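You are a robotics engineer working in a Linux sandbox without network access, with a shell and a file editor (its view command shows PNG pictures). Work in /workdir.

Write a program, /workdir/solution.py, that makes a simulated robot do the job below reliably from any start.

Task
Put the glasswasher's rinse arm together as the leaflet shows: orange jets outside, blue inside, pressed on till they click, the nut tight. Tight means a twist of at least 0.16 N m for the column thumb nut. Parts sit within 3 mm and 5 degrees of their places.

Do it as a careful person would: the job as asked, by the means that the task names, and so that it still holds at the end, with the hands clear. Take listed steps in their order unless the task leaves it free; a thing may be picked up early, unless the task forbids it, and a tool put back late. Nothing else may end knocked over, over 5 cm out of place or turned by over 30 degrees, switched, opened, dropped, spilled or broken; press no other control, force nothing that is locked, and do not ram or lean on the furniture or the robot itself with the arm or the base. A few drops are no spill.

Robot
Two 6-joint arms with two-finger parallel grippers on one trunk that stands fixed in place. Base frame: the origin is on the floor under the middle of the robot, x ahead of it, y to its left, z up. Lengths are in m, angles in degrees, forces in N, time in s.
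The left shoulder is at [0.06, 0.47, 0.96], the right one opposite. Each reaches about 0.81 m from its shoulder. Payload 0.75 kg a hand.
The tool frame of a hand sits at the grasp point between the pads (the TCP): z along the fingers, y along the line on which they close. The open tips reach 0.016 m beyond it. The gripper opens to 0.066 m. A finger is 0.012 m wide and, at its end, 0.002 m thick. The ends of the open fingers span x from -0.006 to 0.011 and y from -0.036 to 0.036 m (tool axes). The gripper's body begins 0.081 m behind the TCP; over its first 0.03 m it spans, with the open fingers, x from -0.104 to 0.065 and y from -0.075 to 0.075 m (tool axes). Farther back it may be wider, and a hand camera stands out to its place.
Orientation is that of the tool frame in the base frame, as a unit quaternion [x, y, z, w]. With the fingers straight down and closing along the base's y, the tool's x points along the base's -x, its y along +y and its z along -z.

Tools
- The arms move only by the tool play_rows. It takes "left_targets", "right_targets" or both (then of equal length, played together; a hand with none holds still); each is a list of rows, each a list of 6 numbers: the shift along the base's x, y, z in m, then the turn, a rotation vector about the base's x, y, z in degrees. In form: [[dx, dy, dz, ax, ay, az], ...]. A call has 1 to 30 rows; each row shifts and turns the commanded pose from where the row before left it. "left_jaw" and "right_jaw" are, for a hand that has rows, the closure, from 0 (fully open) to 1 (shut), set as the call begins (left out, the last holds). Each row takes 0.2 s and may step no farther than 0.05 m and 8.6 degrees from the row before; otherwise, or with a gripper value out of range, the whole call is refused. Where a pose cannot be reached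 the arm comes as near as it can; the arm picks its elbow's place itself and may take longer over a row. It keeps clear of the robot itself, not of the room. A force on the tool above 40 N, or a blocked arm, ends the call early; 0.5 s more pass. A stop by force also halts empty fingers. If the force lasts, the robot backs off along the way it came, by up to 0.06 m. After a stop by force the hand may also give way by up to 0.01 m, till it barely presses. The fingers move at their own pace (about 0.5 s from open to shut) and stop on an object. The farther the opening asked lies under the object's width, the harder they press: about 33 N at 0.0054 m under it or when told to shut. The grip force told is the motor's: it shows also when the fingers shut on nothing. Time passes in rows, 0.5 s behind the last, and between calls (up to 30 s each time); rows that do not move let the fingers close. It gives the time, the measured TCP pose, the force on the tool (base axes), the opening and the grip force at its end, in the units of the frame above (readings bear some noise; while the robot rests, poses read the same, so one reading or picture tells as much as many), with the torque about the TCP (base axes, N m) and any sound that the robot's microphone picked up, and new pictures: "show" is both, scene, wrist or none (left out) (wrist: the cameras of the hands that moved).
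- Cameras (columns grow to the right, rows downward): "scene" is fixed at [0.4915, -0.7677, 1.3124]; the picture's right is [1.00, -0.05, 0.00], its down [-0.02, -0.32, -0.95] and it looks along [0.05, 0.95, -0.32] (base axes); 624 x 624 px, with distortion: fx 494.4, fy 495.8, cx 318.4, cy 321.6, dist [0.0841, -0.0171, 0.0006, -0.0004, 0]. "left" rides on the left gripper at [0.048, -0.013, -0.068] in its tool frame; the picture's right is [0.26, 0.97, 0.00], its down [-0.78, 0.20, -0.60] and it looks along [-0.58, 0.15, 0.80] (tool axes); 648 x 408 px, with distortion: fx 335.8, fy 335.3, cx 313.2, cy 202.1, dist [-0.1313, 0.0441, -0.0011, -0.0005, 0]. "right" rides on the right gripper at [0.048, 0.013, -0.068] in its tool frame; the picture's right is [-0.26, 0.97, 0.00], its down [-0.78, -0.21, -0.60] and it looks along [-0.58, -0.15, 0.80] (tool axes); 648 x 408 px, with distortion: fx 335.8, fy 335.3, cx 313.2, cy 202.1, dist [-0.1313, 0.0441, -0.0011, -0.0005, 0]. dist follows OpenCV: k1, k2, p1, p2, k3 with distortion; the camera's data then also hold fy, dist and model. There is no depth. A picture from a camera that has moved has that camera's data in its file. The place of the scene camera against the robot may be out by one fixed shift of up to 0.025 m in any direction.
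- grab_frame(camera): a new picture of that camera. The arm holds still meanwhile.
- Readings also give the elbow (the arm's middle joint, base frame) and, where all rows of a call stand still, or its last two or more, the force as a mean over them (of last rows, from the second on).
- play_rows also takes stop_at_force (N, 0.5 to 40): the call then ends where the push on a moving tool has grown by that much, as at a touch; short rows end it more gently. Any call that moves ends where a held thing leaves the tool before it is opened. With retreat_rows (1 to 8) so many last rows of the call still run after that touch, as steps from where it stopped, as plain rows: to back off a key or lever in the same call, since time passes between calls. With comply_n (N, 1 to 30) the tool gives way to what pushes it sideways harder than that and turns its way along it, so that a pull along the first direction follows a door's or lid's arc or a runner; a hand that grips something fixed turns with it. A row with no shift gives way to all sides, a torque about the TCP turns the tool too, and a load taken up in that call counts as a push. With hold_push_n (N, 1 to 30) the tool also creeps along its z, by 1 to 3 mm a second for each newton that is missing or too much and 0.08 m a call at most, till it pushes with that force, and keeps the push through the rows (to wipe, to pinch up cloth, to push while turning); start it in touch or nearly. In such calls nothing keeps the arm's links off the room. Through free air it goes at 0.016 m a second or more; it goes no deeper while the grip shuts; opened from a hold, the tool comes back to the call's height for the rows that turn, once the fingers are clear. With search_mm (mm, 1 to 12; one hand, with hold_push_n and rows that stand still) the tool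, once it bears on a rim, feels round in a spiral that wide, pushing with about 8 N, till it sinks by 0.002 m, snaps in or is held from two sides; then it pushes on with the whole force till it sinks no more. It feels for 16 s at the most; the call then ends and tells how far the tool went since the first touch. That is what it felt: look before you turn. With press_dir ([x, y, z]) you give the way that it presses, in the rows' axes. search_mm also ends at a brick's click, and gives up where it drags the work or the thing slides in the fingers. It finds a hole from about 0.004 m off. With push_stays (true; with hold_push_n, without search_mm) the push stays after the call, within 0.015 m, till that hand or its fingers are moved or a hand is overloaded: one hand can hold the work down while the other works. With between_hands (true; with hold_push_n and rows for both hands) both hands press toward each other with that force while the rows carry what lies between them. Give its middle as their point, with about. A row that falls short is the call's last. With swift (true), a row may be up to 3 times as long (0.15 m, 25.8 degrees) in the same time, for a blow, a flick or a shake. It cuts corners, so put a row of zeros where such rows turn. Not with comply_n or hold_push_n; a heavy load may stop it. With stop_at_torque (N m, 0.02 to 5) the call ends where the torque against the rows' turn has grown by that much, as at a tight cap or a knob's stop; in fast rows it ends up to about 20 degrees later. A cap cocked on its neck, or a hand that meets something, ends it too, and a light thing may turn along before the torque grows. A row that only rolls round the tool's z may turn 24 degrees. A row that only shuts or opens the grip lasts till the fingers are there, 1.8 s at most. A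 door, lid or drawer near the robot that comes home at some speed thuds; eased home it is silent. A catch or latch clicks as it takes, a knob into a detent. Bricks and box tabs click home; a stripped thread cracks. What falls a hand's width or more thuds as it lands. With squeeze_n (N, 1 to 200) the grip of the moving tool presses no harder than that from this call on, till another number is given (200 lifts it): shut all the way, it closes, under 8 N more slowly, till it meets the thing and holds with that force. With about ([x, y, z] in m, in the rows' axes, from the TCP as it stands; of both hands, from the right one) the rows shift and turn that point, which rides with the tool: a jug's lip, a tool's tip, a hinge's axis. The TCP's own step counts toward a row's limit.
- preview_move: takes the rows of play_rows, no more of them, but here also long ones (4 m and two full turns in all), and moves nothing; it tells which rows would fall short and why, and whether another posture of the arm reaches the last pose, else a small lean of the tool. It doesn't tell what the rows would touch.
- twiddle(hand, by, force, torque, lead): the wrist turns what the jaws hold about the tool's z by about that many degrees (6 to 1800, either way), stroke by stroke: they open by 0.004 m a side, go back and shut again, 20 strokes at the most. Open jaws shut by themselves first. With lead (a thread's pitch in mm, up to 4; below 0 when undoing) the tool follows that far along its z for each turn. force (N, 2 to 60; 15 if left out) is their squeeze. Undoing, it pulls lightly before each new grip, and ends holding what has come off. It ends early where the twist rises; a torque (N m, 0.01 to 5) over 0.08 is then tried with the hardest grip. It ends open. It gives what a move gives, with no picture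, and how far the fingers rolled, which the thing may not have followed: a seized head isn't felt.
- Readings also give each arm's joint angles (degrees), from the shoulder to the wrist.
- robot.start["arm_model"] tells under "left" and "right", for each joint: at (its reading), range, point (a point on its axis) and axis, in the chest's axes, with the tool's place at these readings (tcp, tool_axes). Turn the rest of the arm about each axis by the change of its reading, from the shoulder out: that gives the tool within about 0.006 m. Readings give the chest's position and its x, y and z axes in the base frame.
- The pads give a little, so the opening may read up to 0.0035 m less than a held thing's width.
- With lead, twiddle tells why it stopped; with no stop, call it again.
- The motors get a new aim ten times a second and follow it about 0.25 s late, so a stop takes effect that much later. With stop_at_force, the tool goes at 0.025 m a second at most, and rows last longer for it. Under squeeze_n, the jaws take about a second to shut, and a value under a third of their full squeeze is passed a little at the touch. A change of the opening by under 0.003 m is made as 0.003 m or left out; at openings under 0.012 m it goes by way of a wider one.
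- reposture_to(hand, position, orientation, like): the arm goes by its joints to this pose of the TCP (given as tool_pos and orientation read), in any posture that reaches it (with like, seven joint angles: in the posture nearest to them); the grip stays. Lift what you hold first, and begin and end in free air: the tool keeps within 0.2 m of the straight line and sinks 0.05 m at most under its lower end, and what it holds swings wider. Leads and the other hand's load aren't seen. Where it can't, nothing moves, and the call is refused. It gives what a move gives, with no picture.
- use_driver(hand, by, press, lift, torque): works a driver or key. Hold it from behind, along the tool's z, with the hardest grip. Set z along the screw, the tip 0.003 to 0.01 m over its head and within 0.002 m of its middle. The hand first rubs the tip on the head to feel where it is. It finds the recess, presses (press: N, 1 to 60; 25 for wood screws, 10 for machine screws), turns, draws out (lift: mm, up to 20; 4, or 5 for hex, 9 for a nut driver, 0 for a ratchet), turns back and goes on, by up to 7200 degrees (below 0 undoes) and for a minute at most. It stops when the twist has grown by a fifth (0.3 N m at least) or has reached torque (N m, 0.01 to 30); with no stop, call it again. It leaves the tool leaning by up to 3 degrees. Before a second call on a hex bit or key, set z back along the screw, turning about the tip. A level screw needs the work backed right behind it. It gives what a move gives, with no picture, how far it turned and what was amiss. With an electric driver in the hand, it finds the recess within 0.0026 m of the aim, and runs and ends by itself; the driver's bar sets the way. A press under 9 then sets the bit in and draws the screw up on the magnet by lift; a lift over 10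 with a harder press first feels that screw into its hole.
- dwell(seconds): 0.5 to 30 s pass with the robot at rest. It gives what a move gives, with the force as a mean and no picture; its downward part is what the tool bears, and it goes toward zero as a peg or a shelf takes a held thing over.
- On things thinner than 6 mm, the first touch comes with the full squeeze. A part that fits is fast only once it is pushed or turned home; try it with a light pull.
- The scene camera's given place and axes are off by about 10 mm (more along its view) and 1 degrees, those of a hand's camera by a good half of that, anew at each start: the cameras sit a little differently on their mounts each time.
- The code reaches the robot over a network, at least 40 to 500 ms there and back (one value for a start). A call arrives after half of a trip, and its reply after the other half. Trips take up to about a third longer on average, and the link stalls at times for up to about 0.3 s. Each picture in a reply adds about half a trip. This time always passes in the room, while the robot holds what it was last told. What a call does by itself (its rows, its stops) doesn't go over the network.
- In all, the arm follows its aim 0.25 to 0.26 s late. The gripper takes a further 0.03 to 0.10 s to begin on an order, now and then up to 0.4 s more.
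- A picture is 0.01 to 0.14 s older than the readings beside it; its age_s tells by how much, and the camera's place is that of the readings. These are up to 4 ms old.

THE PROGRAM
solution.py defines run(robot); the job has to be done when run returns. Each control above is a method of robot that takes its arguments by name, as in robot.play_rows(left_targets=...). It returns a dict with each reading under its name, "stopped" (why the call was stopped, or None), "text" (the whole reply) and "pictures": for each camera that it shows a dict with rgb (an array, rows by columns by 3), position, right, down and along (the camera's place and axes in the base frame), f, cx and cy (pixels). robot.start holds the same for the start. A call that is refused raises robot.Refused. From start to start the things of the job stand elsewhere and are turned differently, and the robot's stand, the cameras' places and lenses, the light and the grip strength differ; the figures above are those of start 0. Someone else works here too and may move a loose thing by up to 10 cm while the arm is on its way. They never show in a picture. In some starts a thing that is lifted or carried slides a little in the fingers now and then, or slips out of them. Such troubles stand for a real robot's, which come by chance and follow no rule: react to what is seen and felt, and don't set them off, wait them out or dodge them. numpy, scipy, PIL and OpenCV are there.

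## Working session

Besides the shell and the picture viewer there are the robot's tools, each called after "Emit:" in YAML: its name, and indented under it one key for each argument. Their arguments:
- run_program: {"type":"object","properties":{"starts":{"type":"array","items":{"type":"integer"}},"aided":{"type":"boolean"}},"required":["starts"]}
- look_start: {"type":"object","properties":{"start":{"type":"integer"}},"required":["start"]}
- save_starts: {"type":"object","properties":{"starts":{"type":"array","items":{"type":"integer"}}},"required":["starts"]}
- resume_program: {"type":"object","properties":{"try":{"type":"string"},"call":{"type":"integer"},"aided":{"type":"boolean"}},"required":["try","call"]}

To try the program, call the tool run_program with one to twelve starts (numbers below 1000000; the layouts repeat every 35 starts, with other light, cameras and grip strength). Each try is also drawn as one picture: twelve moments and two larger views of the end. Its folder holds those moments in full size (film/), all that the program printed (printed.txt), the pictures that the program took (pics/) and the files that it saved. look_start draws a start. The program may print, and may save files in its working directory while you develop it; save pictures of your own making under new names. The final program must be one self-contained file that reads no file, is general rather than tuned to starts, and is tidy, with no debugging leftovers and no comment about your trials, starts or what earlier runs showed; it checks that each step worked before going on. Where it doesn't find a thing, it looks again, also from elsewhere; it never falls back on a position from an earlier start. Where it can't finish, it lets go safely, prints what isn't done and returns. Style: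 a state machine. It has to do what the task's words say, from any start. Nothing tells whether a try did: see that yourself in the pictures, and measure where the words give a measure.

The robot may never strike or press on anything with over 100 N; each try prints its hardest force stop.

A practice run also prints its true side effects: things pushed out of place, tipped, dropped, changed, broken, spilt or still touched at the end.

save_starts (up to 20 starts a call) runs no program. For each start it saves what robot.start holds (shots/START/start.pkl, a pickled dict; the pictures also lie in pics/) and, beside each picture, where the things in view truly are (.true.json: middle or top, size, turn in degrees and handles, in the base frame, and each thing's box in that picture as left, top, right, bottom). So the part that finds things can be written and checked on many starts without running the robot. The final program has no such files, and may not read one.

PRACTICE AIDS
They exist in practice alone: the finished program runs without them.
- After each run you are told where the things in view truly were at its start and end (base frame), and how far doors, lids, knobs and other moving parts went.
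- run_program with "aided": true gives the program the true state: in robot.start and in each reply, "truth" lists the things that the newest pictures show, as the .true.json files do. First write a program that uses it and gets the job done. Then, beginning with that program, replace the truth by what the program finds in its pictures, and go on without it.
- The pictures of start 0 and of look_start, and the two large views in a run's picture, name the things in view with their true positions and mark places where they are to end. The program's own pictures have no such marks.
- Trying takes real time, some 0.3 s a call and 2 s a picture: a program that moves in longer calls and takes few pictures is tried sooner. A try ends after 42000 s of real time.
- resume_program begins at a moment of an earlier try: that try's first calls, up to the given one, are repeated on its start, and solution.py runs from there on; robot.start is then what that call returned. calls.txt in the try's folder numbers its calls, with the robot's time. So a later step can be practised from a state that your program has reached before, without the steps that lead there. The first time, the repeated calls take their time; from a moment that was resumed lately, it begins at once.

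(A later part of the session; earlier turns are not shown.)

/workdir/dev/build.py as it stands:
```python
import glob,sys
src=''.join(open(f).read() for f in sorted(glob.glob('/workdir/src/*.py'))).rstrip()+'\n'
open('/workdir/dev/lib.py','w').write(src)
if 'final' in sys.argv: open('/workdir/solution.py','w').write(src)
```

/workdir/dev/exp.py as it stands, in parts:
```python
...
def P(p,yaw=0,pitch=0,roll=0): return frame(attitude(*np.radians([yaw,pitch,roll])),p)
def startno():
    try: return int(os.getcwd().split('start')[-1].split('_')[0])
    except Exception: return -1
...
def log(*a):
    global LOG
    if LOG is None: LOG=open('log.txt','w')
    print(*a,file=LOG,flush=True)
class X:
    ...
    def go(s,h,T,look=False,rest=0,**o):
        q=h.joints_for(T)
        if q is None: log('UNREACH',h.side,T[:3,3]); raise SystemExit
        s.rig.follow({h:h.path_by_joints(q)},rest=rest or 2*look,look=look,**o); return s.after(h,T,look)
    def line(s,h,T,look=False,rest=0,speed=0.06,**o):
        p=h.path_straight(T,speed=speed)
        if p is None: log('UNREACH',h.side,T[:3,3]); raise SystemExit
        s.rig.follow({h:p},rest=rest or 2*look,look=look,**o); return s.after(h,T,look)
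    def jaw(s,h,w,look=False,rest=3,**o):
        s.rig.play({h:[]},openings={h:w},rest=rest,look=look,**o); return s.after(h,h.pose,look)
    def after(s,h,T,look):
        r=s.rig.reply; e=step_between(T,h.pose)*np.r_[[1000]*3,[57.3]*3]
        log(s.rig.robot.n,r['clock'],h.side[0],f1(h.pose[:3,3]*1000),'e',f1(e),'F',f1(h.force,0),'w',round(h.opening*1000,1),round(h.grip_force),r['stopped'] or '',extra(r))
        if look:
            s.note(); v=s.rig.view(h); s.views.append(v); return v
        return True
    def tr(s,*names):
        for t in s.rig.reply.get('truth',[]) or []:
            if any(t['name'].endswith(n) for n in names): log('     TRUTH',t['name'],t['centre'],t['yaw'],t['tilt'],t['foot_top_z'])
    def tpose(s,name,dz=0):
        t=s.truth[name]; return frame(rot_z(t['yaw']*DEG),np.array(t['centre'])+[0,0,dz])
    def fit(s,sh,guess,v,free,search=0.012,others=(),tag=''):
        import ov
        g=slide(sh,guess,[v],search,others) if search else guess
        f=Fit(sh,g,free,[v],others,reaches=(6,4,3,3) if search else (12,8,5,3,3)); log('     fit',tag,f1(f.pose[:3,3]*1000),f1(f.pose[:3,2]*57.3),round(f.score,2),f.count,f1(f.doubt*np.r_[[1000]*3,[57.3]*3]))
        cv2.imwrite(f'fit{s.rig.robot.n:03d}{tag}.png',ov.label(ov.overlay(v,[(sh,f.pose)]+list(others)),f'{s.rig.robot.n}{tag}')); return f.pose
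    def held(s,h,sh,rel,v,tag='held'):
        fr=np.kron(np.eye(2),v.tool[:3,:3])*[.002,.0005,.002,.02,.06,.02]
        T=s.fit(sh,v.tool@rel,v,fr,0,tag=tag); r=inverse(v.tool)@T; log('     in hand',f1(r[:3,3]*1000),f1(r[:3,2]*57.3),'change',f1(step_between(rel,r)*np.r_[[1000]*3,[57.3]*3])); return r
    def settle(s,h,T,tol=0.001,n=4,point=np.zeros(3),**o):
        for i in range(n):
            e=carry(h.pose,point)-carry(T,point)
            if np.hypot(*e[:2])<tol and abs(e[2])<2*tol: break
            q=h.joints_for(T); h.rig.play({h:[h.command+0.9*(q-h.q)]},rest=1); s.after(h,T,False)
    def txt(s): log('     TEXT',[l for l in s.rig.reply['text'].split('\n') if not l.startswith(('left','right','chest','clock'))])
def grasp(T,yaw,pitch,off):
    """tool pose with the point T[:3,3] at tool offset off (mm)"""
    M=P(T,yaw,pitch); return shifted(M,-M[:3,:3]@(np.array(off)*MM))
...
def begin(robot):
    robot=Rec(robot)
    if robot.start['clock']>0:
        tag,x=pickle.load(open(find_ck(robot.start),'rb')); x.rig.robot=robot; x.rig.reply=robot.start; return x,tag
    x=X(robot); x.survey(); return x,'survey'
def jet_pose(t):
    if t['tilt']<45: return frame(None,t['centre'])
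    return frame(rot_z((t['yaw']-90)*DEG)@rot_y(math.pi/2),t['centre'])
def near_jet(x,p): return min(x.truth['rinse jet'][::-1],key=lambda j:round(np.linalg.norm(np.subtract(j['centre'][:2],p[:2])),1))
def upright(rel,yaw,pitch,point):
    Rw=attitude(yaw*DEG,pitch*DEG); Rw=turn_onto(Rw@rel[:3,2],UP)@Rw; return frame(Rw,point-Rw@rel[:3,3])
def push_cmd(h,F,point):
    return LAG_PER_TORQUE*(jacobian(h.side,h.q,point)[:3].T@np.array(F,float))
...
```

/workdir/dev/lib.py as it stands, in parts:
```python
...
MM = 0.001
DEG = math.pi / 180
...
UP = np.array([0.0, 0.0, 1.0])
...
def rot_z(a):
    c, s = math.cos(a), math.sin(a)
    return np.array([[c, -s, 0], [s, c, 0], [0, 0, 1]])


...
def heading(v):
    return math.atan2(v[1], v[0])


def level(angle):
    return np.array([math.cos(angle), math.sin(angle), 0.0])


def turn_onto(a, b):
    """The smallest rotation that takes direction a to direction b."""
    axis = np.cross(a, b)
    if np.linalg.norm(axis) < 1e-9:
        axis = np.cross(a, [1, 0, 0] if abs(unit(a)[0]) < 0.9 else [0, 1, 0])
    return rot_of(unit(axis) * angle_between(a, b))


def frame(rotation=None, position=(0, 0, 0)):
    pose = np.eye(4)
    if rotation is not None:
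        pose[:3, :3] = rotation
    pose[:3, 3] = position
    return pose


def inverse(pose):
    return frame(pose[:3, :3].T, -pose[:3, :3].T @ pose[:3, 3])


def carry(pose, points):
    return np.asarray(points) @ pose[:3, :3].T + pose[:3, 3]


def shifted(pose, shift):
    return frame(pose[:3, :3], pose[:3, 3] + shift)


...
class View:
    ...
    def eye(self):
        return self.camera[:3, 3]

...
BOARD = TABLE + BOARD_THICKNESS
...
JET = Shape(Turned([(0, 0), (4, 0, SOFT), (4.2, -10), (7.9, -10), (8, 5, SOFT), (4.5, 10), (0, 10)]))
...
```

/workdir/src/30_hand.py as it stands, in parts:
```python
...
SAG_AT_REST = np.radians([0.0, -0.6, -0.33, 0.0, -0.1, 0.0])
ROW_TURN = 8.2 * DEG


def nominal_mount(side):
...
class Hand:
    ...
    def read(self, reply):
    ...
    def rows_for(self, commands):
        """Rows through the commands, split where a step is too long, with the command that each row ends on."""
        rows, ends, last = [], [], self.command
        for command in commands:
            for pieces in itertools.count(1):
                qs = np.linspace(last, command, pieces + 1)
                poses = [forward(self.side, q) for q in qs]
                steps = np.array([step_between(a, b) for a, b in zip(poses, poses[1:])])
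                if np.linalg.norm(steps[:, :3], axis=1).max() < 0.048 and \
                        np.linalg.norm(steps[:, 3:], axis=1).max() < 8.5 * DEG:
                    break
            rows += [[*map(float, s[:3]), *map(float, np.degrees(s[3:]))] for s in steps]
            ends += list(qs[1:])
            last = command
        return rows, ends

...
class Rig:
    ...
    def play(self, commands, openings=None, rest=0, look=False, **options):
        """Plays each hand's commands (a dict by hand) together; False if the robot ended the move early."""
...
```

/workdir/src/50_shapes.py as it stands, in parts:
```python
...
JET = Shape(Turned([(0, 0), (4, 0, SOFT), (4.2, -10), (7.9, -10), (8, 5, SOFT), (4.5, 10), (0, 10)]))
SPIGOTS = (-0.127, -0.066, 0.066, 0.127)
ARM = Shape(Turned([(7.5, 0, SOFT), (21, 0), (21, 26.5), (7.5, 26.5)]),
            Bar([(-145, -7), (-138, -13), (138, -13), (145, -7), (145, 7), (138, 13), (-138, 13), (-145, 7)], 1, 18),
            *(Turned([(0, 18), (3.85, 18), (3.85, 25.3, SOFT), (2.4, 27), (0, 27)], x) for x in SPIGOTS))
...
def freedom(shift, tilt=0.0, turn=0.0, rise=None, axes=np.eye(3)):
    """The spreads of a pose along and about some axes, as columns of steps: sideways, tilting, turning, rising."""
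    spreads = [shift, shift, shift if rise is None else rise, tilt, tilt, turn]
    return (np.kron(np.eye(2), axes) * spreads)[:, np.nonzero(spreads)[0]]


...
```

```bash
cd /workdir; for s in 38; do echo == $s; sed -n '/CK hover/,$p' runs/012_start$s/log.txt | grep -v 'jet \[0.379\|jet \[0.501\|jet \[0.417, 0.255\|stops so\|fit held\|TEXT \[\]\|in hand' | sed 's/     TRUTH rinse//; s/ \[0.9[0-9]*, [01].[0-9]*\]$//' | awk '/^ (col|arm|jet)/{printf "%s |",$0; next}{printf "\n%s",$0}' | cut -c1-220; done; for s in 11 46; do echo; echo == $s; grep -B9 'CK nuton' runs/012_start$s/log.txt | grep -v 'TRUTH [br]' | cut -c1-150;  sed -n '/CK nuton/,$p' runs/012_start$s/log.txt | grep -v 'fit held\|TEXT \[\]\|TRUTH rinse\|TRUTH thr' | cut -c1-420 | head -36; done
```

```text
== 38

CK hover call 76 clock 136.8
77 138.4 l [417.2 274.8 1003.3] e [0.9 -0.4 3.4 0.0 -0.4 0.2] F [2 1 4] w 14.5 33   column [0.43, 0.14, 0.96] -90.0 0 | arm [0.43, 0.14, 0.974] -83.0 1 | jet [0.416, 0.262, 0.994] 74.0 2 |
F 3
78 139.6 l [415.8 275.2 1000.6] e [-0.5 0.1 7.7 -0.1 -0.3 0.2] F [4 -1 8] w 14.5 33   column [0.43, 0.14, 0.96] -90.0 0 | arm [0.43, 0.14, 0.974] -83.0 3 | jet [0.415, 0.263, 0.992] 74.0 2 |
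F 6
79 140.9 l [415.8 275.2 999.7] e [-0.4 0.1 6.8 -0.1 0.1 0.4] F [-3 0 10] w 14.5 32   column [0.43, 0.14, 0.96] -90.0 0 | arm [0.43, 0.14, 0.974] -83.0 3 | jet [0.415, 0.263, 0.991] 74.0 1 |
F 9
80 142.1 l [416.3 275.3 999.3] e [0.0 0.1 6.4 0.1 -0.1 0.5] F [6 1 15] w 14.5 33   column [0.43, 0.14, 0.96] -90.0 0 | arm [0.43, 0.14, 0.974] -83.0 3 | jet [0.415, 0.263, 0.99] 74.0 1 |
F 12
81 143.4 l [417.0 279.4 994.3] e [0.7 4.2 1.4 0.9 0.4 0.6] F [-1 1 16] w 14.5 33   column [0.43, 0.143, 0.964] -90.0 4 | arm [0.429, 0.144, 0.978] -83.0 7 | jet [0.416, 0.267, 0.985] 74.0 1 |
83 145.8 l [417.1 275.1 999.6] e [0.0 0.0 0.0 0.0 0.0 0.0] F [-5 1 -1] w 30.4 0  
84 147.6 l [417.6 275.1 1040.6] e [0.5 -0.1 1.0 0.1 0.1 0.2] F [1 -1 -6] w 30.4 0   column [0.43, 0.14, 0.96] -90.0 0 | arm [0.43, 0.14, 0.973] -83.0 0 | jet [0.416, 0.241, 0.986] -134.0 90 |
CK jet1 call 84 clock 147.6

== 11
84 159.5 l [392.0 112.0 1027.1] e [0.7 0.6 1.8 -0.3 -0.2 0.3] F [2 -1 5] w 28.4 33  
85 160.4 l [392.0 112.0 1026.8] e [0.0 0.0 0.0 0.0 0.0 0.0] F [1 -1 4] w 28.4 33  
     fit held [393.4 110.6 1015.6] [-0.4 0.2 57.3] 0.78 45 [0.5 0.5 0.4 0.8 0.6 1.1]
     in hand [3.2 0.3 10.9] [-24.7 0.2 -51.7] change [0.0 0.0 -0.1 -0.1 -0.0 0.1]
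     TRUTH thrust collar [0.389, 0.108, 0.991] 110.0 0 [0.986, 0.996]
     TRUTH column thumb nut [0.389, 0.108, 1.016] 47.0 1 [1.008, 1.024]
CK nuton call 85 clock 160.4
CK nuton call 85 clock 160.4
F 3
86 161.9 l [390.6 112.0 1022.6] e [0.0 0.0 0.0 0.0 0.0 0.0] F [-1 0 0] w 28.4 33  
     in hand [3.2 0.2 10.7] [-25.3 0.2 -51.4] change [-0.0 0.0 -0.0 0.1 0.4 -0.1]
     TRUTH column thumb nut [0.388, 0.108, 1.012] 47.0 0 [1.004, 1.019]
F 6
87 163.3 l [390.8 111.9 1022.5] e [0.0 0.0 0.0 0.0 0.0 0.0] F [3 -2 10] w 28.4 33  
     in hand [3.2 0.2 10.7] [-25.3 0.2 -51.4] change [-0.0 0.0 -0.0 0.1 0.4 -0.1]
     TRUTH column thumb nut [0.388, 0.108, 1.012] 47.0 0 [1.004, 1.019]
89 166.2 l [390.7 111.9 1022.6] e [0.0 0.0 0.0 0.0 0.0 0.0] F [-1 1 -1] w 45.2 0  
     TRUTH column thumb nut [0.388, 0.108, 1.012] 47.0 0 [1.004, 1.019]
90 168.2 l [394.8 108.2 1052.0] e [0.2 1.0 2.5 -0.3 -0.2 0.0] F [-14 15 -8] w 45.2 0  
     fit nut [391.0 111.4 1013.8] [0.0 0.0 57.3] 0.74 70 [0.2 0.2 0.6 0.0 0.0 0.0]
     TRUTH column thumb nut [0.388, 0.108, 1.012] 47.0 0 [1.004, 1.019]
91 170.5 l [392.3 111.2 1021.9] e [1.3 -0.2 -2.9 0.2 0.0 -0.0] F [10 -9 0] w 45.2 0  
92 171.5 l [391.1 112.4 1022.5] e [0.1 1.0 -2.3 0.4 0.4 0.0] F [6 -5 -4] w 45.2 0  
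93 172.6 l [390.9 111.6 1026.9] e [-0.1 0.2 2.1 -0.3 -0.3 0.1] F [16 -15 6] w 45.2 0  
94 173.7 l [390.8 111.6 1026.5] e [-0.2 0.2 1.7 -0.2 -0.3 0.1] F [8 -7 0] w 45.2 0  
95 174.7 l [390.7 111.6 1026.7] e [-0.3 0.2 1.9 -0.3 -0.3 0.0] F [7 -8 2] w 45.2 0  
96 176.2 l [390.6 111.7 1026.7] e [0.0 0.0 0.0 0.0 0.0 0.0] F [10 -10 4] w 36.2 0  
CK pretw call 96 clock 176.2
97 199.4 l [390.4 111.8 1029.8] e [-0.6 0.5 5.0 0.1 -0.4 -77.6] F [-8 9 -6] w 0.0 5 the grip shut on nothing {'fingers rolled': 150.0, 'strokes': 2}
     TEXT ['fingers rolled: 150.0', 'strokes: 2', 'stopped: the grip shut on nothing']
[-47.1 26.4 58.2 -1.3 95.7 83.4] [-47.2 25.4 58.0 -1.6 95.4 5.7]
98 200.2 l [390.4 111.8 1029.9] e [-0.5 0.4 5.1 0.1 -0.4 -77.6] F [-8 8 -5] w 0.0 5  
     TRUTH column thumb nut [0.268, 0.173, 0.907] 71.0 0 [0.9, 0.915]
99 202.5 l [390.6 111.6 1030.0] e [-0.4 0.3 5.2 0.1 -0.5 -77.6] F [-6 7 -4] w 0.0 5 the jaws are shut, and hold nothing {'fingers rolled': 0.0, 'strokes': 0}
     TEXT ['fingers rolled: 0.0', 'strokes: 0', 'stopped: the jaws are shut, and hold nothing']
[-47.1 26.4 58.1 -1.3 95.7 83.4] [-47.2 25.4 58.0 -1.6 95.4 5.7]
100 203.4 l [390.6 111.6 1030.1] e [-0.4 0.3 5.3 0.1 -0.5 -77.6] F [-7 7 -4] w 0.0 5  
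     TRUTH column thumb nut [0.268, 0.173, 0.907] 71.0 0 [0.9, 0.915]
101 205.7 l [390.6 111.6 1030.2] e [-0.4 0.2 5.4 0.1 -0.5 -77.6] F [-5 6 -4] w 0.0 5 the jaws are shut, and hold nothing {'fingers rolled': 0.0, 'strokes': 0}
     TEXT ['fingers rolled: 0.0', 'strokes: 0', 'stopped: the jaws are shut, and hold nothing']
[-47.1 26.4 58.1 -1.3 95.8 83.4] [-47.2 25.4 58.0 -1.6 95.4 5.7]
102 206.5 l [390.6 111.6 1030.3] e [-0.3 0.2 5.5 0.1 -0.5 -77.6] F [-5 5 -4] w 0.0 5  
     TRUTH column thumb nut [0.268, 0.173, 0.907] 71.0 0 [0.9, 0.915]

== 46
81 151.6 l [390.7 114.2 1026.1] e [0.4 0.9 0.2 -0.1 -0.3 0.0] F [2 -2 5] w 28.6 30  
82 152.3 l [390.7 114.1 1026.0] e [0.0 0.0 0.0 0.0 0.0 0.0] F [1 -2 4] w 28.6 30  
     fit held [393.2 111.0 1014.7] [-0.3 0.0 57.3] 0.77 47 [0.4 0.5 0.4 0.8 0.7 1.1]
     in hand [1.2 0.2 11.9] [-24.3 0.1 -51.9] change [0.0 -0.0 -0.1 -0.1 -0.0 0.0]
     TRUTH thrust collar [0.388, 0.108, 0.991] 100.0 0 [0.986, 0.996]
     TRUTH column thumb nut [0.388, 0.109, 1.016] 46.0 1 [1.008, 1.023]
CK nuton call 82 clock 152.3
CK nuton call 82 clock 152.3
F 3
83 153.6 l [390.5 113.7 1022.4] e [0.0 0.0 0.0 0.0 0.0 0.0] F [0 -1 3] w 28.6 30  
     in hand [1.1 0.2 11.9] [-24.6 0.4 -51.8] change [0.1 -0.0 -0.3 0.1 0.6 -0.1]
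     TRUTH column thumb nut [0.388, 0.108, 1.012] 47.0 0 [1.004, 1.019]
F 6
84 154.9 l [390.6 113.6 1022.3] e [0.0 0.0 0.0 0.0 0.0 0.0] F [5 -5 12] w 28.2 30  
     in hand [1.1 0.2 12.0] [-24.5 0.4 -51.8] change [0.1 0.0 -0.2 0.1 0.5 -0.1]
     TRUTH column thumb nut [0.388, 0.108, 1.012] 47.0 0 [1.004, 1.019]
86 157.6 l [390.2 113.9 1022.3] e [0.0 0.0 0.0 0.0 0.0 0.0] F [-3 3 -3] w 45.2 0  
     TRUTH column thumb nut [0.388, 0.108, 1.012] 47.0 0 [1.004, 1.019]
87 159.5 l [396.3 108.0 1052.9] e [1.6 0.6 2.9 -0.7 -0.3 0.4] F [-14 15 -7] w 45.2 0  
     fit nut [392.3 111.5 1013.5] [0.0 0.0 57.3] 0.72 70 [0.2 0.2 0.7 0.0 0.0 0.0]
     TRUTH column thumb nut [0.388, 0.108, 1.012] 47.0 0 [1.004, 1.019]
88 161.8 l [393.0 110.8 1021.5] e [0.6 -0.6 -2.9 0.1 0.2 0.3] F [15 -16 6] w 45.2 0  
89 162.8 l [393.0 112.5 1023.2] e [0.7 1.0 -1.2 0.3 -0.2 0.0] F [16 -16 6] w 45.2 0  
90 163.8 l [392.9 112.5 1023.4] e [0.6 1.0 -1.0 0.3 -0.2 -0.2] F [3 -3 -3] w 45.2 0  
91 164.8 l [391.5 111.6 1023.9] e [-0.8 0.1 -0.5 -0.0 0.2 -0.2] F [3 -3 -3] w 45.2 0  
92 165.8 l [391.5 111.6 1024.2] e [-0.8 0.1 -0.2 -0.1 0.2 -0.2] F [4 -5 -3] w 45.2 0  
93 167.2 l [391.3 111.7 1025.6] e [0.0 0.0 0.0 0.0 0.0 0.0] F [-1 2 -5] w 36.4 0  
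CK pretw call 93 clock 167.2
94 199.0 l [391.0 111.6 1062.2] e [-1.3 0.2 37.7 -0.7 -0.0 -146.4] F [-6 7 -7] w 66.0 0 the force on the tool changed by as much as was asked; the commanded pose is now the measured one {'fingers rolled': 150.0, 'strokes': 2}
     TEXT ['stopped: the force on the tool changed by as much as was asked; the commanded pose is now the measured one', 'fingers rolled: 150.0', 'strokes: 2']
[-46.9 28.4 48.7 -1.9 103.8 152.4] [-47.2 25.2 57.9 -1.5 95.1 5.7]
95 199.8 l [392.2 111.5 1061.7] e [-0.1 -0.0 37.2 -0.3 -0.2 -146.3] F [14 -14 8] w 66.0 0  
     TRUTH column thumb nut [0.384, 0.107, 1.012] -98.0 36 [0.994, 1.029]
96 204.4 l [391.9 112.1 1059.3] e [-0.4 0.7 34.9 -0.2 -0.1 -146.3] F [12 -12 7] w 0.0 0 the jaws are shut, and hold nothing {'fingers rolled': 0.0, 'strokes': 0}
     TEXT ['fingers rolled: 0.0', 'strokes: 0', 'stopped: the jaws are shut, and hold nothing']
[-46.9 28.0 49.8 -1.6 102.7 152.4] [-47.2 25.2 57.9 -1.5 95.1 5.7]
97 205.2 l [391.9 112.2 1059.4] e [-0.5 0.7 35.0 -0.2 -0.1 -146.3] F [12 -12 6] w 0.0 0  
     TRUTH column thumb nut [0.384, 0.107, 1.012] -98.0 36 [0.994, 1.029]
98 207.3 l [391.7 112.2 1059.7] e [-0.6 0.7 35.2 -0.3 -0.2 -146.3] F [10 -12 5] w 0.0 0 the jaws are shut, and hold nothing {'fingers rolled': 0.0, 'strokes': 0}
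     TEXT ['fingers rolled: 0.0', 'strokes: 0', 'stopped: the jaws are shut, and hold nothing']
[-46.9 27.9 49.9 -1.7 102.7 152.4] [-47.2 25.2 57.9 -1.5 95.1 5.7]
99 208.2 l [391.6 112.2 1059.8] e [-0.7 0.8 35.4 -0.3 -0.3 -146.3] F [11 -11 5] w 0.0 0  
     TRUTH column thumb nut [0.384, 0.107, 1.012] -98.0 36 [0.994, 1.029]
```

```bash
cd /workdir
python3 - <<'EOF'
s=open('/workdir/src/30_hand.py').read()
s=s.replace("""            for pieces in itertools.count(1):
""","""            turn = ROLL_TURN if np.allclose(command[:5], last[:5]) else 8.5 * DEG
            for pieces in itertools.count(1):
""").replace("""axis=1).max() < 8.5 * DEG:""","""axis=1).max() < turn:""").replace("ROW_TURN = 8.2 * DEG\n","ROW_TURN = 8.2 * DEG\nROLL_TURN = 23 * DEG\n")
open('/workdir/src/30_hand.py','w').write(s)
EOF
python3 dev/build.py
cat > solution.py <<'EOF'
import sys; sys.path.insert(0,'/workdir/dev')
from exp import *
def run(robot):
    x,tag=begin(robot); rig=x.rig; L,R=x.L,x.R; robot=rig.robot
    A=x.A; rel=x.rel; inward=-A[:3,0]
    c0=L.command.copy(); rig.play({L:[c0+push_cmd(L,[0,0,-6],rel[:3,3])]},rest=2,look=True); x.after(L,L.pose,True); x.tr('arm','jet','column'); T=L.pose
    for F in (12,16,20,24,28,32,36):
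        rig.play({L:[c0+push_cmd(L,-F*UP+inward*max(0,F-10)*0.6,rel[:3,3])]},rest=2,look=True); log('F',F); v=x.after(L,T,True); x.held(L,JET,rel,v); x.tr('arm','jet','column'); x.txt()
        if 'click' in rig.reply['text'] or rig.reply['stopped'] or max(t['tilt'] for t in rig.reply['truth'] if t['name'] in('rinse arm','rinse column'))>6: break
    log(rig.reply['text'])
    rig.play({L:[c0]},rest=2,look=True); x.after(L,T,True); x.tr('arm','jet','column')
    rig.play({L:[c0+push_cmd(L,[0,0,12],rel[:3,3])]},rest=2,look=True); x.after(L,T,True); x.tr('arm','jet','column');  rig.play({L:[c0]},rest=2)
    x.jaw(L,0.03,look=True); x.line(L,shifted(L.pose,[0,0,0.04]),look=True); x.tr('arm','jet','column')
EOF
cat > dev/show.sh <<'EOF'
#!/bin/bash
# show.sh RUN [exclude-regex]
grep -v "stops so\|fit held\|TEXT \[\]\|${2:-zzzz}" $1/log.txt | sed 's/     TRUTH \(rinse\|column\|thrust\|bearing\)/ @/; s/ \[0.9[0-9]*, [01].[0-9]*\]$//; s/     in hand/ @/' | awk '/^ @/{printf "%s",$0; next}{printf "\n%s",$0}' | cut -c1-300
EOF
chmod +x dev/show.sh; grep -n '125.7' runs/012_start3/calls.txt; grep -n '176.2' runs/012_start11/calls.txt; ls ck
```

```text
63:63 125.7 s play_rows
96:96 176.2 s play_rows
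11_107.1.pkl
11_160.4.pkl
11_176.2.pkl
11_23.6.pkl
11_23.7.pkl
11_99.9.pkl
38_110.6.pkl
38_136.8.pkl
38_147.6.pkl
38_22.8.pkl
38_22.9.pkl
3_102.1.pkl
3_121.8.pkl
3_125.7.pkl
3_139.5.pkl
3_147.6.pkl
3_155.0.pkl
3_23.1.pkl
3_23.2.pkl
3_47.7.pkl
3_86.5.pkl
46_103.2.pkl
46_152.3.pkl
46_167.2.pkl
46_23.1.pkl
46_23.2.pkl
46_99.0.pkl
5_26.2.pkl
73_102.0.pkl
73_109.8.pkl
73_126.5.pkl
73_135.9.pkl
73_137.6.pkl
73_144.0.pkl
73_22.8.pkl
```

Emit:
resume_program:
  try: "runs/012_start3"
  call: 63
  aided: true

```text
start 3: the program ran to its end; ended at 144 s after 13 calls; force stops 0; side effects: none; picture: runs/013_start3/film.png
truly, at the start (base frame, m): rinse column middle [0.43, 0.14, 0.96], turned -90.0 degrees; bearing ring middle [0.427, 0.394, 0.918], turned 165.0 degrees; rinse arm middle [0.556, 0.161, 0.925], turned -84.0 degrees; thrust collar middle [0.344, -0.026, 0.917], turned 143.0 degrees; rinse jet middle [0.379, -0.131, 0.92], turned -96.0 degrees; rinse jet middle [0.501, -0.174, 0.908], turned -166.0 degrees; column thumb nut middle [0.449, -0.207, 0.907], turned 30.0 degrees; rinse parts board middle [0.47, 0.14, 0.909], turned -90.0 degrees
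truly, at the end (base frame, m): rinse column middle [0.429, 0.14, 0.96], turned -88.0 degrees; rinse arm middle [0.429, 0.14, 0.973], turned -85.0 degrees; thrust collar middle [0.344, -0.026, 0.917], turned 143.0 degrees; rinse jet middle [0.501, -0.174, 0.908], turned -166.0 degrees; rinse jet middle [0.419, 0.264, 0.988], turned 72.0 degrees; column thumb nut middle [0.449, -0.207, 0.907], turned 30.0 degrees; rinse parts board middle [0.47, 0.14, 0.909], turned -90.0 degrees; cup of grounds middle [0.67, 0.33, 0.933], turned -90.0 degrees; bench brush middle [0.55, 0.52, 0.907], turned -82.0 degrees; roasted bean jar middle [0.71, 0.2, 0.95], turned -90.0 degrees; teal t-shirt middle [0.398, 0.584, 0.932], its own corners (two of the hem, then the upper outer ends) [[0.319, 0.579, 0.901], [0.391, 0.589, 0.901], [0.448, 0.486, 0.901], [0.343, 0.661, 0.901]], the middle of its top edge [0.482, 0.562, 0.905], 20% lying open; new lot bean jar middle [0.72, 0.58, 0.95], turned -90.0 degrees
```

```bash
cd /workdir; dev/show.sh runs/013_start3 'jet \[0.379\|jet \[0.501\|jet \[0.417, 0.255\|in hand'
```

```text
1 126.9 l [419.1 276.0 1000.4] e [0.0 0.0 0.0 0.0 0.0 0.0] F [-2 -0 2] w 14.6 32   @ column [0.43, 0.14, 0.96] -90.0 0 @ arm [0.43, 0.14, 0.974] -84.0 1 @ jet [0.417, 0.265, 0.994] 75.0 3
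F 12
2 128.2 l [415.7 275.0 992.6] e [-3.4 -1.0 -7.8 1.0 0.8 -0.8] F [3 -2 5] w 14.6 33   @ column [0.43, 0.14, 0.96] -90.0 0 @ arm [0.43, 0.14, 0.974] -83.0 2 @ jet [0.414, 0.264, 0.986] 74.0 4
F 16
3 129.4 l [415.6 275.0 990.7] e [-3.6 -1.0 -9.7 1.1 1.0 -0.8] F [1 -0 8] w 14.6 33   @ column [0.43, 0.14, 0.96] -90.0 0 @ arm [0.43, 0.14, 0.974] -82.0 3 @ jet [0.413, 0.264, 0.984] 74.0 4
F 20
4 130.7 l [415.1 274.9 989.8] e [-4.0 -1.0 -10.5 1.0 1.1 -0.7] F [3 -0 13] w 14.6 33   @ column [0.43, 0.14, 0.96] -90.0 0 @ arm [0.43, 0.14, 0.974] -82.0 3 @ jet [0.413, 0.264, 0.983] 74.0 4
F 24
5 132.0 l [415.0 274.9 989.1] e [-4.1 -1.1 -11.2 1.1 1.3 -0.6] F [-1 2 16] w 14.6 33   @ column [0.43, 0.14, 0.96] -90.0 0 @ arm [0.43, 0.14, 0.974] -82.0 3 @ jet [0.413, 0.264, 0.982] 74.0 4
F 28
6 133.3 l [415.2 275.3 988.5] e [-3.9 -0.7 -11.9 1.1 1.4 -0.5] F [-2 2 20] w 14.6 33   @ column [0.43, 0.14, 0.961] -90.0 0 @ arm [0.43, 0.14, 0.974] -82.0 4 @ jet [0.413, 0.264, 0.982] 74.0 4
F 32
7 134.6 l [415.5 278.3 985.5] e [-3.6 2.3 -14.9 1.2 1.8 -0.3] F [1 4 25] w 14.6 33   @ column [0.43, 0.142, 0.963] -90.0 3 @ arm [0.43, 0.143, 0.977] -82.0 6 @ jet [0.413, 0.267, 0.979] 74.0 1
F 36
8 135.9 l [416.2 280.6 982.5] e [-2.9 4.7 -17.9 1.4 2.1 -0.0] F [0 6 26] w 14.6 33   @ column [0.43, 0.144, 0.965] -89.0 5 @ arm [0.43, 0.145, 0.979] -83.0 8 @ jet [0.414, 0.269, 0.976] 74.0 1
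clock: 135.9
left_tool_pos: [0.4148, 0.281, 0.9839]
left_orientation: [0.673, -0.662, 0.219, 0.249]
left_force: [0.4, 6.3, 26.0]
left_mean force: [-0.53, 6.31, 25.06]
left_moment: [-0.45, -0.04, 0.0]
left_gripper_width: 0.0146
left_gripper_force: 32.7
left_joint angles: [10.1, 5.8, 0.0, 106.3, 41.8, 68.7, 85.0]
left_elbow: [0.148, 0.4538, 1.2519]
right_tool_pos: [0.3575, -0.3005, 1.0735]
right_orientation: [-0.158, 0.976, 0.114, -0.101]
right_force: [-0.2, 0.1, -0.2]
right_mean force: [0.35, -0.04, -0.12]
right_moment: [-0.01, 0.0, -0.01]
right_gripper_width: 0.066
right_gripper_force: 0.1
right_joint angles: [20.9, 1.7, 0.0, 87.2, 15.3, 99.8, 3.9]
right_elbow: [0.124, -0.4459, 1.2582]
left joints allow a turn about the tool's z of: [260.0, -90.0]
chest position: [-0.0002, 0.0001, 0.96]
chest axes: [[1.0, 0.0, 0.0003], [0.0, 1.0, 0.0], [-0.0003, 0.0, 1.0]]
9 137.3 l [419.3 274.8 997.2] e [0.2 -1.2 -3.1 -0.0 1.0 0.1] F [1 1 -9] w 14.6 33  {'heard': 'snap'} @ column [0.431, 0.14, 0.96] -89.0 0 @ arm [0.431, 0.14, 0.974] -84.0 1 @ jet [0.417, 0.264, 0.991] 73.0 1
10 138.6 l [422.7 269.9 1011.6] e [3.6 -6.1 11.3 -2.3 -0.2 0.9] F [2 -2 -14] w 14.6 33   @ column [0.431, 0.137, 0.964] -89.0 3 @ arm [0.431, 0.136, 0.978] -85.0 6 @ jet [0.421, 0.259, 1.006] 72.0 6
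12 141.7 l [420.4 272.3 1006.8] e [0.0 0.0 0.0 0.0 0.0 0.0] F [-4 -1 -1] w 30.6 0  
13 143.5 l [420.3 273.0 1047.9] e [-0.2 0.7 1.0 0.2 0.2 0.1] F [1 -0 -6] w 30.6 0   @ column [0.429, 0.14, 0.96] -88.0 0 @ arm [0.429, 0.14, 0.973] -85.0 0 @ jet [0.419, 0.264, 0.988] 72.0 0
```

```bash
cd /workdir
sed -i 's/SPIGOTS = (-0.127, -0.066, 0.066, 0.127)/SPIGOTS = (-0.125, -0.065, 0.065, 0.125)/' src/50_shapes.py; python3 dev/build.py; rm ck/*
cat > solution.py <<'EOF'
import sys; sys.path.insert(0,'/workdir/dev')
from exp import *
def run(robot):
    x,tag=begin(robot); rig=x.rig; L,R=x.L,x.R; robot=rig.robot; k=startno()//35
    A=x.tpose('rinse arm'); A[2,3]=BOARD
    if A[1,0]<0: A=A@frame(rot_z(math.pi))
    v=x.go(L,P([0.52,0.27,1.03],-60,15),look=True); A=x.fit(ARM,A,v,freedom(0.004,rise=0.002,turn=0.03),tag='arm')
    x.go(L,P([0.40,0.36,1.08],-95,20),look=True)
    J=jet_pose(near_jet(x,[0.433,0.347])); yaw=math.degrees(heading(-J[:3,2]))
    v=x.go(L,grasp(J[:3,3]+[0,0,0.03],yaw,25,[3,0,12]),look=True); J=x.fit(JET,jet_pose(near_jet(x,J[:3,3])),v,freedom(0.004,rise=0.002,turn=0.1),tag='jet'); yaw=math.degrees(heading(-J[:3,2]))
    G=grasp(J[:3,3]+[0,0,0.0],yaw,48,[5,0,10]); x.jaw(L,0.036)
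    v=x.line(L,shifted(G,[0,0,0.012]),look=True); J=x.fit(JET,J,v,freedom(0.004,rise=0.001,turn=0.1),tag='jet'); yaw=math.degrees(heading(-J[:3,2])); G=grasp(J[:3,3],yaw,48,[5,0,10])
    x.line(L,G,speed=0.02); x.settle(L,G,0.0012,2); rel=inverse(L.pose)@J; rel[1,3]=0; rel[:3,:3]=turn_onto(rel[:3,2],rel[:3,2]*[1,0,1])@rel[:3,:3]; v=x.jaw(L,0,look=True,rest=5); x.held(L,JET,rel,v)
    v=x.line(L,shifted(G,[0,0.03,0.14]),look=True); x.held(L,JET,rel,v); x.tr('jet')
    rel=inverse(v.tool)@x.fit(JET,v.tool@rel,v,np.kron(np.eye(2),v.tool[:3,:3])*[.001,.0005,.001,.001,.001,.001],0,tag='held2')
    yw=130; S=0.125
    v=x.go(L,upright(rel,yw,-42,carry(A,[S,0,0.1])),look=True)
    v=x.line(L,upright(rel,yw,-42,carry(A,[S,0,0.045])+0.02*level(yw*DEG)),look=True); x.tr('arm','jet')
    A=x.fit(ARM,A,v,freedom(0.003,rise=0.002,turn=0.005),others=[(JET,v.tool@rel)],tag='arm')
    for d in [(0,0),(1.5,0),(-1.5,0),(0,1.5),(0,-1.5),(2,2),(-2,2),(2,-2),(-2,-2)]:
        T=lambda z:upright(rel,yw,-42,carry(A,[S+d[0]*MM,d[1]*MM,z+0.01]))
        x.line(L,T(0.032)); x.settle(L,T(0.032),0.0006)
        x.line(L,T(0.026),speed=0.015); c0=L.command.copy(); rig.play({L:[c0+push_cmd(L,[0,0,-8],rel[:3,3])]},rest=2,look=True); x.after(L,T(0.018),True); x.tr('arm','jet')
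        z=near_jet(x,T(0)[:3,3])['centre'][2]; log('TRY',d,z)
        if z<0.943: break
    else: return
    T=L.pose; point=rel[:3,3]
    if k%2:
        rig.play({L:[c0]},rest=1); x.jaw(L,0.03); x.line(L,shifted(L.pose,[0,0,0.025]),look=True); x.tr('jet')
        top=carry(A,[S,0,0.038]); point=np.array([3.4,0,15.7])*MM; T=grasp(top,-20,15,point/MM)
        x.go(L,shifted(T,[0,0,0.03])); x.jaw(L,0.0); x.line(L,shifted(T,[0,0,0.006])); x.settle(L,shifted(T,[0,0,0.006])); x.line(L,T,speed=0.015,look=True); c0=L.command.copy()
    for F in range(9,46,3):
        rig.play({L:[c0+push_cmd(L,-F*UP,point)]},rest=2,look=True); log('F',F,rig.reply['left_mean force'] if 'left_mean force' in rig.reply else ''); v=x.after(L,T,True); x.tr('jet')
        if rig.reply.get('heard') or rig.reply['stopped']: break
    rig.play({L:[c0]},rest=2,look=True); x.after(L,T,True); x.tr('arm','jet')
    x.jaw(L,0.03,look=True); x.line(L,shifted(L.pose,[0,0,0.04]),look=True); x.tr('arm','jet')
EOF
```

```text
(no output)
```

Emit:
run_program:
  starts: [3,38,73,108,143,178]
  aided: true

```text
start 3: the program ran to its end; ended at 81 s after 34 calls; force stops 1, the hardest at 40 N; side effects: none; picture: runs/014_start3/film.png
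truly, at the start (base frame, m): rinse column middle [0.43, 0.14, 0.96], turned -90.0 degrees; bearing ring middle [0.427, 0.394, 0.918], turned 165.0 degrees; rinse arm middle [0.556, 0.161, 0.925], turned -84.0 degrees; thrust collar middle [0.344, -0.026, 0.917], turned 143.0 degrees; rinse jet middle [0.379, -0.131, 0.92], turned -96.0 degrees; rinse jet middle [0.501, -0.174, 0.908], turned -166.0 degrees; column thumb nut middle [0.449, -0.207, 0.907], turned 30.0 degrees; rinse parts board middle [0.47, 0.14, 0.909], turned -90.0 degrees
truly, at the end (base frame, m): rinse column middle [0.43, 0.14, 0.96], turned -90.0 degrees; bearing ring middle [0.427, 0.394, 0.918], turned 165.0 degrees; rinse arm middle [0.555, 0.161, 0.925], turned -84.0 degrees; thrust collar middle [0.344, -0.026, 0.917], turned 143.0 degrees; rinse jet middle [0.417, 0.255, 0.92], turned -15.0 degrees; rinse jet middle [0.501, -0.174, 0.908], turned -166.0 degrees; rinse jet middle [0.543, 0.285, 0.94], turned 111.0 degrees; column thumb nut middle [0.449, -0.207, 0.907], turned 30.0 degrees; cup of grounds middle [0.67, 0.33, 0.933], turned -90.0 degrees; rinse parts board middle [0.47, 0.14, 0.909], turned -90.0 degrees; roasted bean jar middle [0.71, 0.2, 0.95], turned -90.0 degrees; bench brush middle [0.55, 0.52, 0.907], turned -82.0 degrees; teal t-shirt middle [0.398, 0.584, 0.932], its own corners (two of the hem, then the upper outer ends) [[0.319, 0.579, 0.901], [0.391, 0.589, 0.901], [0.448, 0.486, 0.901], [0.343, 0.661, 0.901]], the middle of its top edge [0.482, 0.562, 0.905], 20% lying open; cupping bowl middle [0.58, 0.71, 0.931], turned -90.0 degrees; coffee bag middle [0.575, 0.472, 0.592], turned -90.0 degrees; coffee bag middle [0.471, 0.47, 0.592], turned -88.0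 degrees
truly, parts that move: grinder crank turns from 0 (shut) to 360 (open) degrees: -0 at the start, -0 to -0 on the way, -0 at the end; print key slides from 0 (shut) to 3 (open) mm: -0 at the start, -0 to -0 on the way, -0 at the end

start 38: the program ran to its end; ended at 122 s after 67 calls; force stops 1, the hardest at 44 N; side effects: none; picture: runs/014_start38/film.png
truly, at the start (base frame, m): rinse column middle [0.43, 0.14, 0.96], turned -90.0 degrees; bearing ring middle [0.427, 0.394, 0.918], turned 165.0 degrees; rinse arm middle [0.556, 0.161, 0.925], turned -84.0 degrees; thrust collar middle [0.344, -0.026, 0.917], turned 143.0 degrees; rinse jet middle [0.379, -0.131, 0.92], turned -96.0 degrees; rinse jet middle [0.417, 0.255, 0.92], turned -15.0 degrees; rinse jet middle [0.501, -0.174, 0.908], turned -166.0 degrees; rinse jet middle [0.433, 0.347, 0.92], turned 175.0 degrees; column thumb nut middle [0.449, -0.207, 0.907], turned 30.0 degrees; rinse parts board middle [0.47, 0.14, 0.909], turned -90.0 degrees
truly, at the end (base frame, m): rinse column middle [0.43, 0.14, 0.96], turned -90.0 degrees; bearing ring middle [0.427, 0.394, 0.918], turned 165.0 degrees; rinse arm middle [0.555, 0.162, 0.925], turned -82.0 degrees; thrust collar middle [0.344, -0.026, 0.917], turned 143.0 degrees; rinse jet middle [0.379, -0.131, 0.92], turned -96.0 degrees; rinse jet middle [0.417, 0.255, 0.92], turned -15.0 degrees; rinse jet middle [0.501, -0.174, 0.908], turned -166.0 degrees; rinse jet middle [0.539, 0.286, 0.94], turned 116.0 degrees; column thumb nut middle [0.449, -0.207, 0.907], turned 30.0 degrees; cup of grounds middle [0.67, 0.33, 0.933], turned -90.0 degrees; rinse parts board middle [0.47, 0.14, 0.909], turned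 -90.0 degrees; roasted bean jar middle [0.71, 0.2, 0.95], turned -90.0 degrees; bench brush middle [0.55, 0.52, 0.907], turned -82.0 degrees; teal t-shirt middle [0.398, 0.584, 0.932], its own corners (two of the hem, then the upper outer ends) [[0.319, 0.579, 0.901], [0.391, 0.589, 0.901], [0.448, 0.486, 0.901], [0.343, 0.661, 0.901]], the middle of its top edge [0.482, 0.562, 0.905], 20% lying open; new lot bean jar middle [0.72, 0.58, 0.95], turned -90.0 degrees; grinder crank middle [0.87, 0.501, 1.059], turned to -0.0 degrees (shut 0.0, open 360.0)
truly, parts that move: grinder crank turns from 0 (shut) to 360 (open) degrees: -0 at the start, -0 to -0 on the way, -0 at the end; print key slides from 0 (shut) to 3 (open) mm: -0 at the start, -0 to -0 on the way, -0 at the end; label printer cover turns from 0 (shut) to 95 (open) degrees: -0 at the start, -0 to -0 on the way, -0 at the end

start 73: the program ran to its end; ended at 77 s after 31 calls; force stops 0; side effects: none; picture: runs/014_start73/film.png
truly, at the start (base frame, m): rinse column middle [0.43, 0.14, 0.96], turned -90.0 degrees; bearing ring middle [0.427, 0.394, 0.918], turned 165.0 degrees; rinse arm middle [0.556, 0.161, 0.925], turned -84.0 degrees; thrust collar middle [0.344, -0.026, 0.917], turned 143.0 degrees; rinse jet middle [0.379, -0.131, 0.92], turned -96.0 degrees; rinse jet middle [0.417, 0.255, 0.92], turned -15.0 degrees; rinse jet middle [0.501, -0.174, 0.908], turned -166.0 degrees; column thumb nut middle [0.449, -0.207, 0.907], turned 30.0 degrees; rinse parts board middle [0.47, 0.14, 0.909], turned -90.0 degrees
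truly, at the end (base frame, m): rinse column middle [0.43, 0.14, 0.96], turned -90.0 degrees; bearing ring middle [0.427, 0.394, 0.918], turned 165.0 degrees; rinse arm middle [0.556, 0.161, 0.925], turned -84.0 degrees; thrust collar middle [0.344, -0.026, 0.917], turned 143.0 degrees; rinse jet middle [0.379, -0.131, 0.92], turned -96.0 degrees; rinse jet middle [0.417, 0.255, 0.92], turned -15.0 degrees; rinse jet middle [0.501, -0.174, 0.908], turned -166.0 degrees; rinse jet middle [0.543, 0.285, 0.94], turned 115.0 degrees; column thumb nut middle [0.449, -0.207, 0.907], turned 30.0 degrees; cup of grounds middle [0.67, 0.33, 0.933], turned -90.0 degrees; rinse parts board middle [0.47, 0.14, 0.909], turned -90.0 degrees; roasted bean jar middle [0.71, 0.2, 0.95], turned -90.0 degrees; teal t-shirt middle [0.398, 0.584, 0.932], its own corners (two of the hem, then the upper outer ends) [[0.319, 0.579, 0.901], [0.391, 0.589, 0.901], [0.448, 0.486, 0.901], [0.343, 0.661, 0.901]], the middle of its top edge [0.482, 0.562, 0.905], 20% lying open; new lot bean jar middle [0.72, 0.58, 0.95], turned -90.0 degrees; grinder crank middle [0.87, 0.501, 1.059], turned to -0.0 degrees (shut 0.0, open 360.0); cupping bowl middle [0.58, 0.71, 0.931], turned -90.0 degrees
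truly, parts that move: grinder crank turns from 0 (shut) to 360 (open) degrees: -0 at the start, -0 to -0 on the way, -0 at the end; print key slides from 0 (shut) to 3 (open) mm: -0 at the start, -0 to -0 on the way, -0 at the end; label printer cover turns from 0 (shut) to 95 (open) degrees: -0 at the start, -0 to -0 on the way, -0 at the end

start 108: the program ran to its end; ended at 91 s after 37 calls; force stops 0; side effects: none; picture: runs/014_start108/film.png
truly, at the start (base frame, m): rinse column middle [0.43, 0.14, 0.96], turned -90.0 degrees; bearing ring middle [0.427, 0.394, 0.918], turned 165.0 degrees; rinse arm middle [0.556, 0.161, 0.925], turned -84.0 degrees; thrust collar middle [0.344, -0.026, 0.917], turned 143.0 degrees; rinse jet middle [0.379, -0.131, 0.92], turned -96.0 degrees; rinse jet middle [0.417, 0.255, 0.92], turned -15.0 degrees; rinse jet middle [0.501, -0.174, 0.908], turned -166.0 degrees; rinse jet middle [0.433, 0.347, 0.92], turned 175.0 degrees; column thumb nut middle [0.449, -0.207, 0.907], turned 30.0 degrees; rinse parts board middle [0.47, 0.14, 0.909], turned -90.0 degrees
truly, at the end (base frame, m): rinse column middle [0.43, 0.14, 0.96], turned -90.0 degrees; bearing ring middle [0.427, 0.394, 0.918], turned 165.0 degrees; rinse arm middle [0.556, 0.162, 0.925], turned -84.0 degrees; thrust collar middle [0.344, -0.026, 0.917], turned 143.0 degrees; rinse jet middle [0.379, -0.131, 0.92], turned -96.0 degrees; rinse jet middle [0.417, 0.255, 0.92], turned -15.0 degrees; rinse jet middle [0.501, -0.174, 0.908], turned -166.0 degrees; rinse jet middle [0.543, 0.286, 0.94], turned 113.0 degrees; column thumb nut middle [0.449, -0.207, 0.907], turned 30.0 degrees; cup of grounds middle [0.67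, 0.33, 0.933], turned -90.0 degrees; rinse parts board middle [0.47, 0.14, 0.909], turned -90.0 degrees; roasted bean jar middle [0.71, 0.2, 0.95], turned -90.0 degrees; bench brush middle [0.55, 0.52, 0.907], turned -82.0 degrees; teal t-shirt middle [0.398, 0.584, 0.932], its own corners (two of the hem, then the upper outer ends) [[0.319, 0.579, 0.901], [0.391, 0.589, 0.901], [0.448, 0.486, 0.901], [0.343, 0.661, 0.901]], the middle of its top edge [0.482, 0.562, 0.905], 20% lying open; new lot bean jar middle [0.72, 0.58, 0.95], turned -90.0 degrees; grinder crank middle [0.87, 0.501, 1.059], turned to -0.0 degrees (shut 0.0, open 360.0)
truly, parts that move: grinder crank turns from 0 (shut) to 360 (open) degrees: -0 at the start, -0 to -0 on the way, -0 at the end; print key slides from 0 (shut) to 3 (open) mm: -0 at the start, -0 to -0 on the way, -0 at the end; label printer cover turns from 0 (shut) to 95 (open) degrees: -0 at the start, -0 to -0 on the way, -0 at the end

start 143: the program ran to its end; ended at 77 s after 31 calls; force stops 0; side effects: none; picture: runs/014_start143/film.png
truly, at the start (base frame, m): rinse column middle [0.43, 0.14, 0.96], turned -90.0 degrees; bearing ring middle [0.427, 0.394, 0.918], turned 165.0 degrees; rinse arm middle [0.556, 0.161, 0.925], turned -84.0 degrees; thrust collar middle [0.344, -0.026, 0.917], turned 143.0 degrees; rinse jet middle [0.379, -0.131, 0.92], turned -96.0 degrees; rinse jet middle [0.417, 0.255, 0.92], turned -15.0 degrees; rinse jet middle [0.501, -0.174, 0.908], turned -166.0 degrees; rinse jet middle [0.433, 0.347, 0.92], turned 175.0 degrees; column thumb nut middle [0.449, -0.207, 0.907], turned 30.0 degrees; rinse parts board middle [0.47, 0.14, 0.909], turned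 -90.0 degrees
truly, at the end (base frame, m): rinse column middle [0.43, 0.14, 0.96], turned -90.0 degrees; rinse arm middle [0.555, 0.162, 0.925], turned -83.0 degrees; thrust collar middle [0.344, -0.026, 0.917], turned 143.0 degrees; rinse jet middle [0.501, -0.174, 0.908], turned -166.0 degrees; rinse jet middle [0.541, 0.286, 0.94], turned 116.0 degrees; column thumb nut middle [0.449, -0.207, 0.907], turned 30.0 degrees; cup of grounds middle [0.67, 0.33, 0.933], turned -90.0 degrees; rinse parts board middle [0.47, 0.14, 0.909], turned -90.0 degrees; roasted bean jar middle [0.71, 0.2, 0.95], turned -90.0 degrees; bench brush middle [0.55, 0.52, 0.907], turned -82.0 degrees; teal t-shirt middle [0.398, 0.584, 0.932], its own corners (two of the hem, then the upper outer ends) [[0.319, 0.579, 0.901], [0.391, 0.589, 0.901], [0.448, 0.486, 0.901], [0.343, 0.661, 0.901]], the middle of its top edge [0.482, 0.562, 0.905], 20% lying open; grinder crank middle [0.87, 0.501, 1.059], turned to -0.0 degrees (shut 0.0, open 360.0); cupping bowl middle [0.58, 0.71, 0.931], turned -90.0 degrees; coffee bag middle [0.471, 0.47, 0.592], turned -88.0 degrees; rinse arm leaflet middle [0.946, 0.097, 1.033], turned -96.0 degrees
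truly, parts that move: grinder crank turns from 0 (shut) to 360 (open) degrees: -0 at the start, -0 to -0 on the way, -0 at the end; print key slides from 0 (shut) to 3 (open) mm: -0 at the start, -0 to -0 on the way, -0 at the end; label printer cover turns from 0 (shut) to 95 (open) degrees: -0 at the start, -0 to -0 on the way, -0 at the end

start 178: the program ran to its end; ended at 104 s after 42 calls; force stops 0; side effects: none; picture: runs/014_start178/film.png
truly, at the start (base frame, m): rinse column middle [0.43, 0.14, 0.96], turned -90.0 degrees; bearing ring middle [0.427, 0.394, 0.918], turned 165.0 degrees; rinse arm middle [0.556, 0.161, 0.925], turned -84.0 degrees; thrust collar middle [0.344, -0.026, 0.917], turned 143.0 degrees; rinse jet middle [0.379, -0.131, 0.92], turned -96.0 degrees; rinse jet middle [0.417, 0.255, 0.92], turned -15.0 degrees; rinse jet middle [0.501, -0.174, 0.908], turned -166.0 degrees; rinse jet middle [0.433, 0.347, 0.92], turned 175.0 degrees; column thumb nut middle [0.449, -0.207, 0.907], turned 30.0 degrees; rinse parts board middle [0.47, 0.14, 0.909], turned -90.0 degrees
truly, at the end (base frame, m): rinse column middle [0.43, 0.14, 0.96], turned -90.0 degrees; bearing ring middle [0.427, 0.394, 0.918], turned 165.0 degrees; rinse arm middle [0.555, 0.161, 0.925], turned -84.0 degrees; thrust collar middle [0.344, -0.026, 0.917], turned 143.0 degrees; rinse jet middle [0.379, -0.131, 0.92], turned -96.0 degrees; rinse jet middle [0.417, 0.255, 0.92], turned -15.0 degrees; rinse jet middle [0.501, -0.174, 0.908], turned -166.0 degrees; rinse jet middle [0.541, 0.285, 0.94], turned 115.0 degrees; column thumb nut middle [0.449, -0.207, 0.907], turned 30.0 degrees; cup of grounds middle [0.67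, 0.33, 0.933], turned -90.0 degrees; rinse parts board middle [0.47, 0.14, 0.909], turned -90.0 degrees; roasted bean jar middle [0.71, 0.2, 0.95], turned -90.0 degrees; bench brush middle [0.55, 0.52, 0.907], turned -82.0 degrees; teal t-shirt middle [0.398, 0.584, 0.932], its own corners (two of the hem, then the upper outer ends) [[0.319, 0.579, 0.901], [0.391, 0.589, 0.901], [0.448, 0.486, 0.901], [0.343, 0.661, 0.901]], the middle of its top edge [0.482, 0.562, 0.905], 20% lying open; grinder crank middle [0.87, 0.501, 1.059], turned to -0.0 degrees (shut 0.0, open 360.0); rinse arm leaflet middle [0.946, 0.097, 1.033], turned -96.0 degrees
truly, parts that move: grinder crank turns from 0 (shut) to 360 (open) degrees: -0 at the start, -0 to -0 on the way, -0 at the end; print key slides from 0 (shut) to 3 (open) mm: -0 at the start, -0 to -0 on the way, -0 at the end
```

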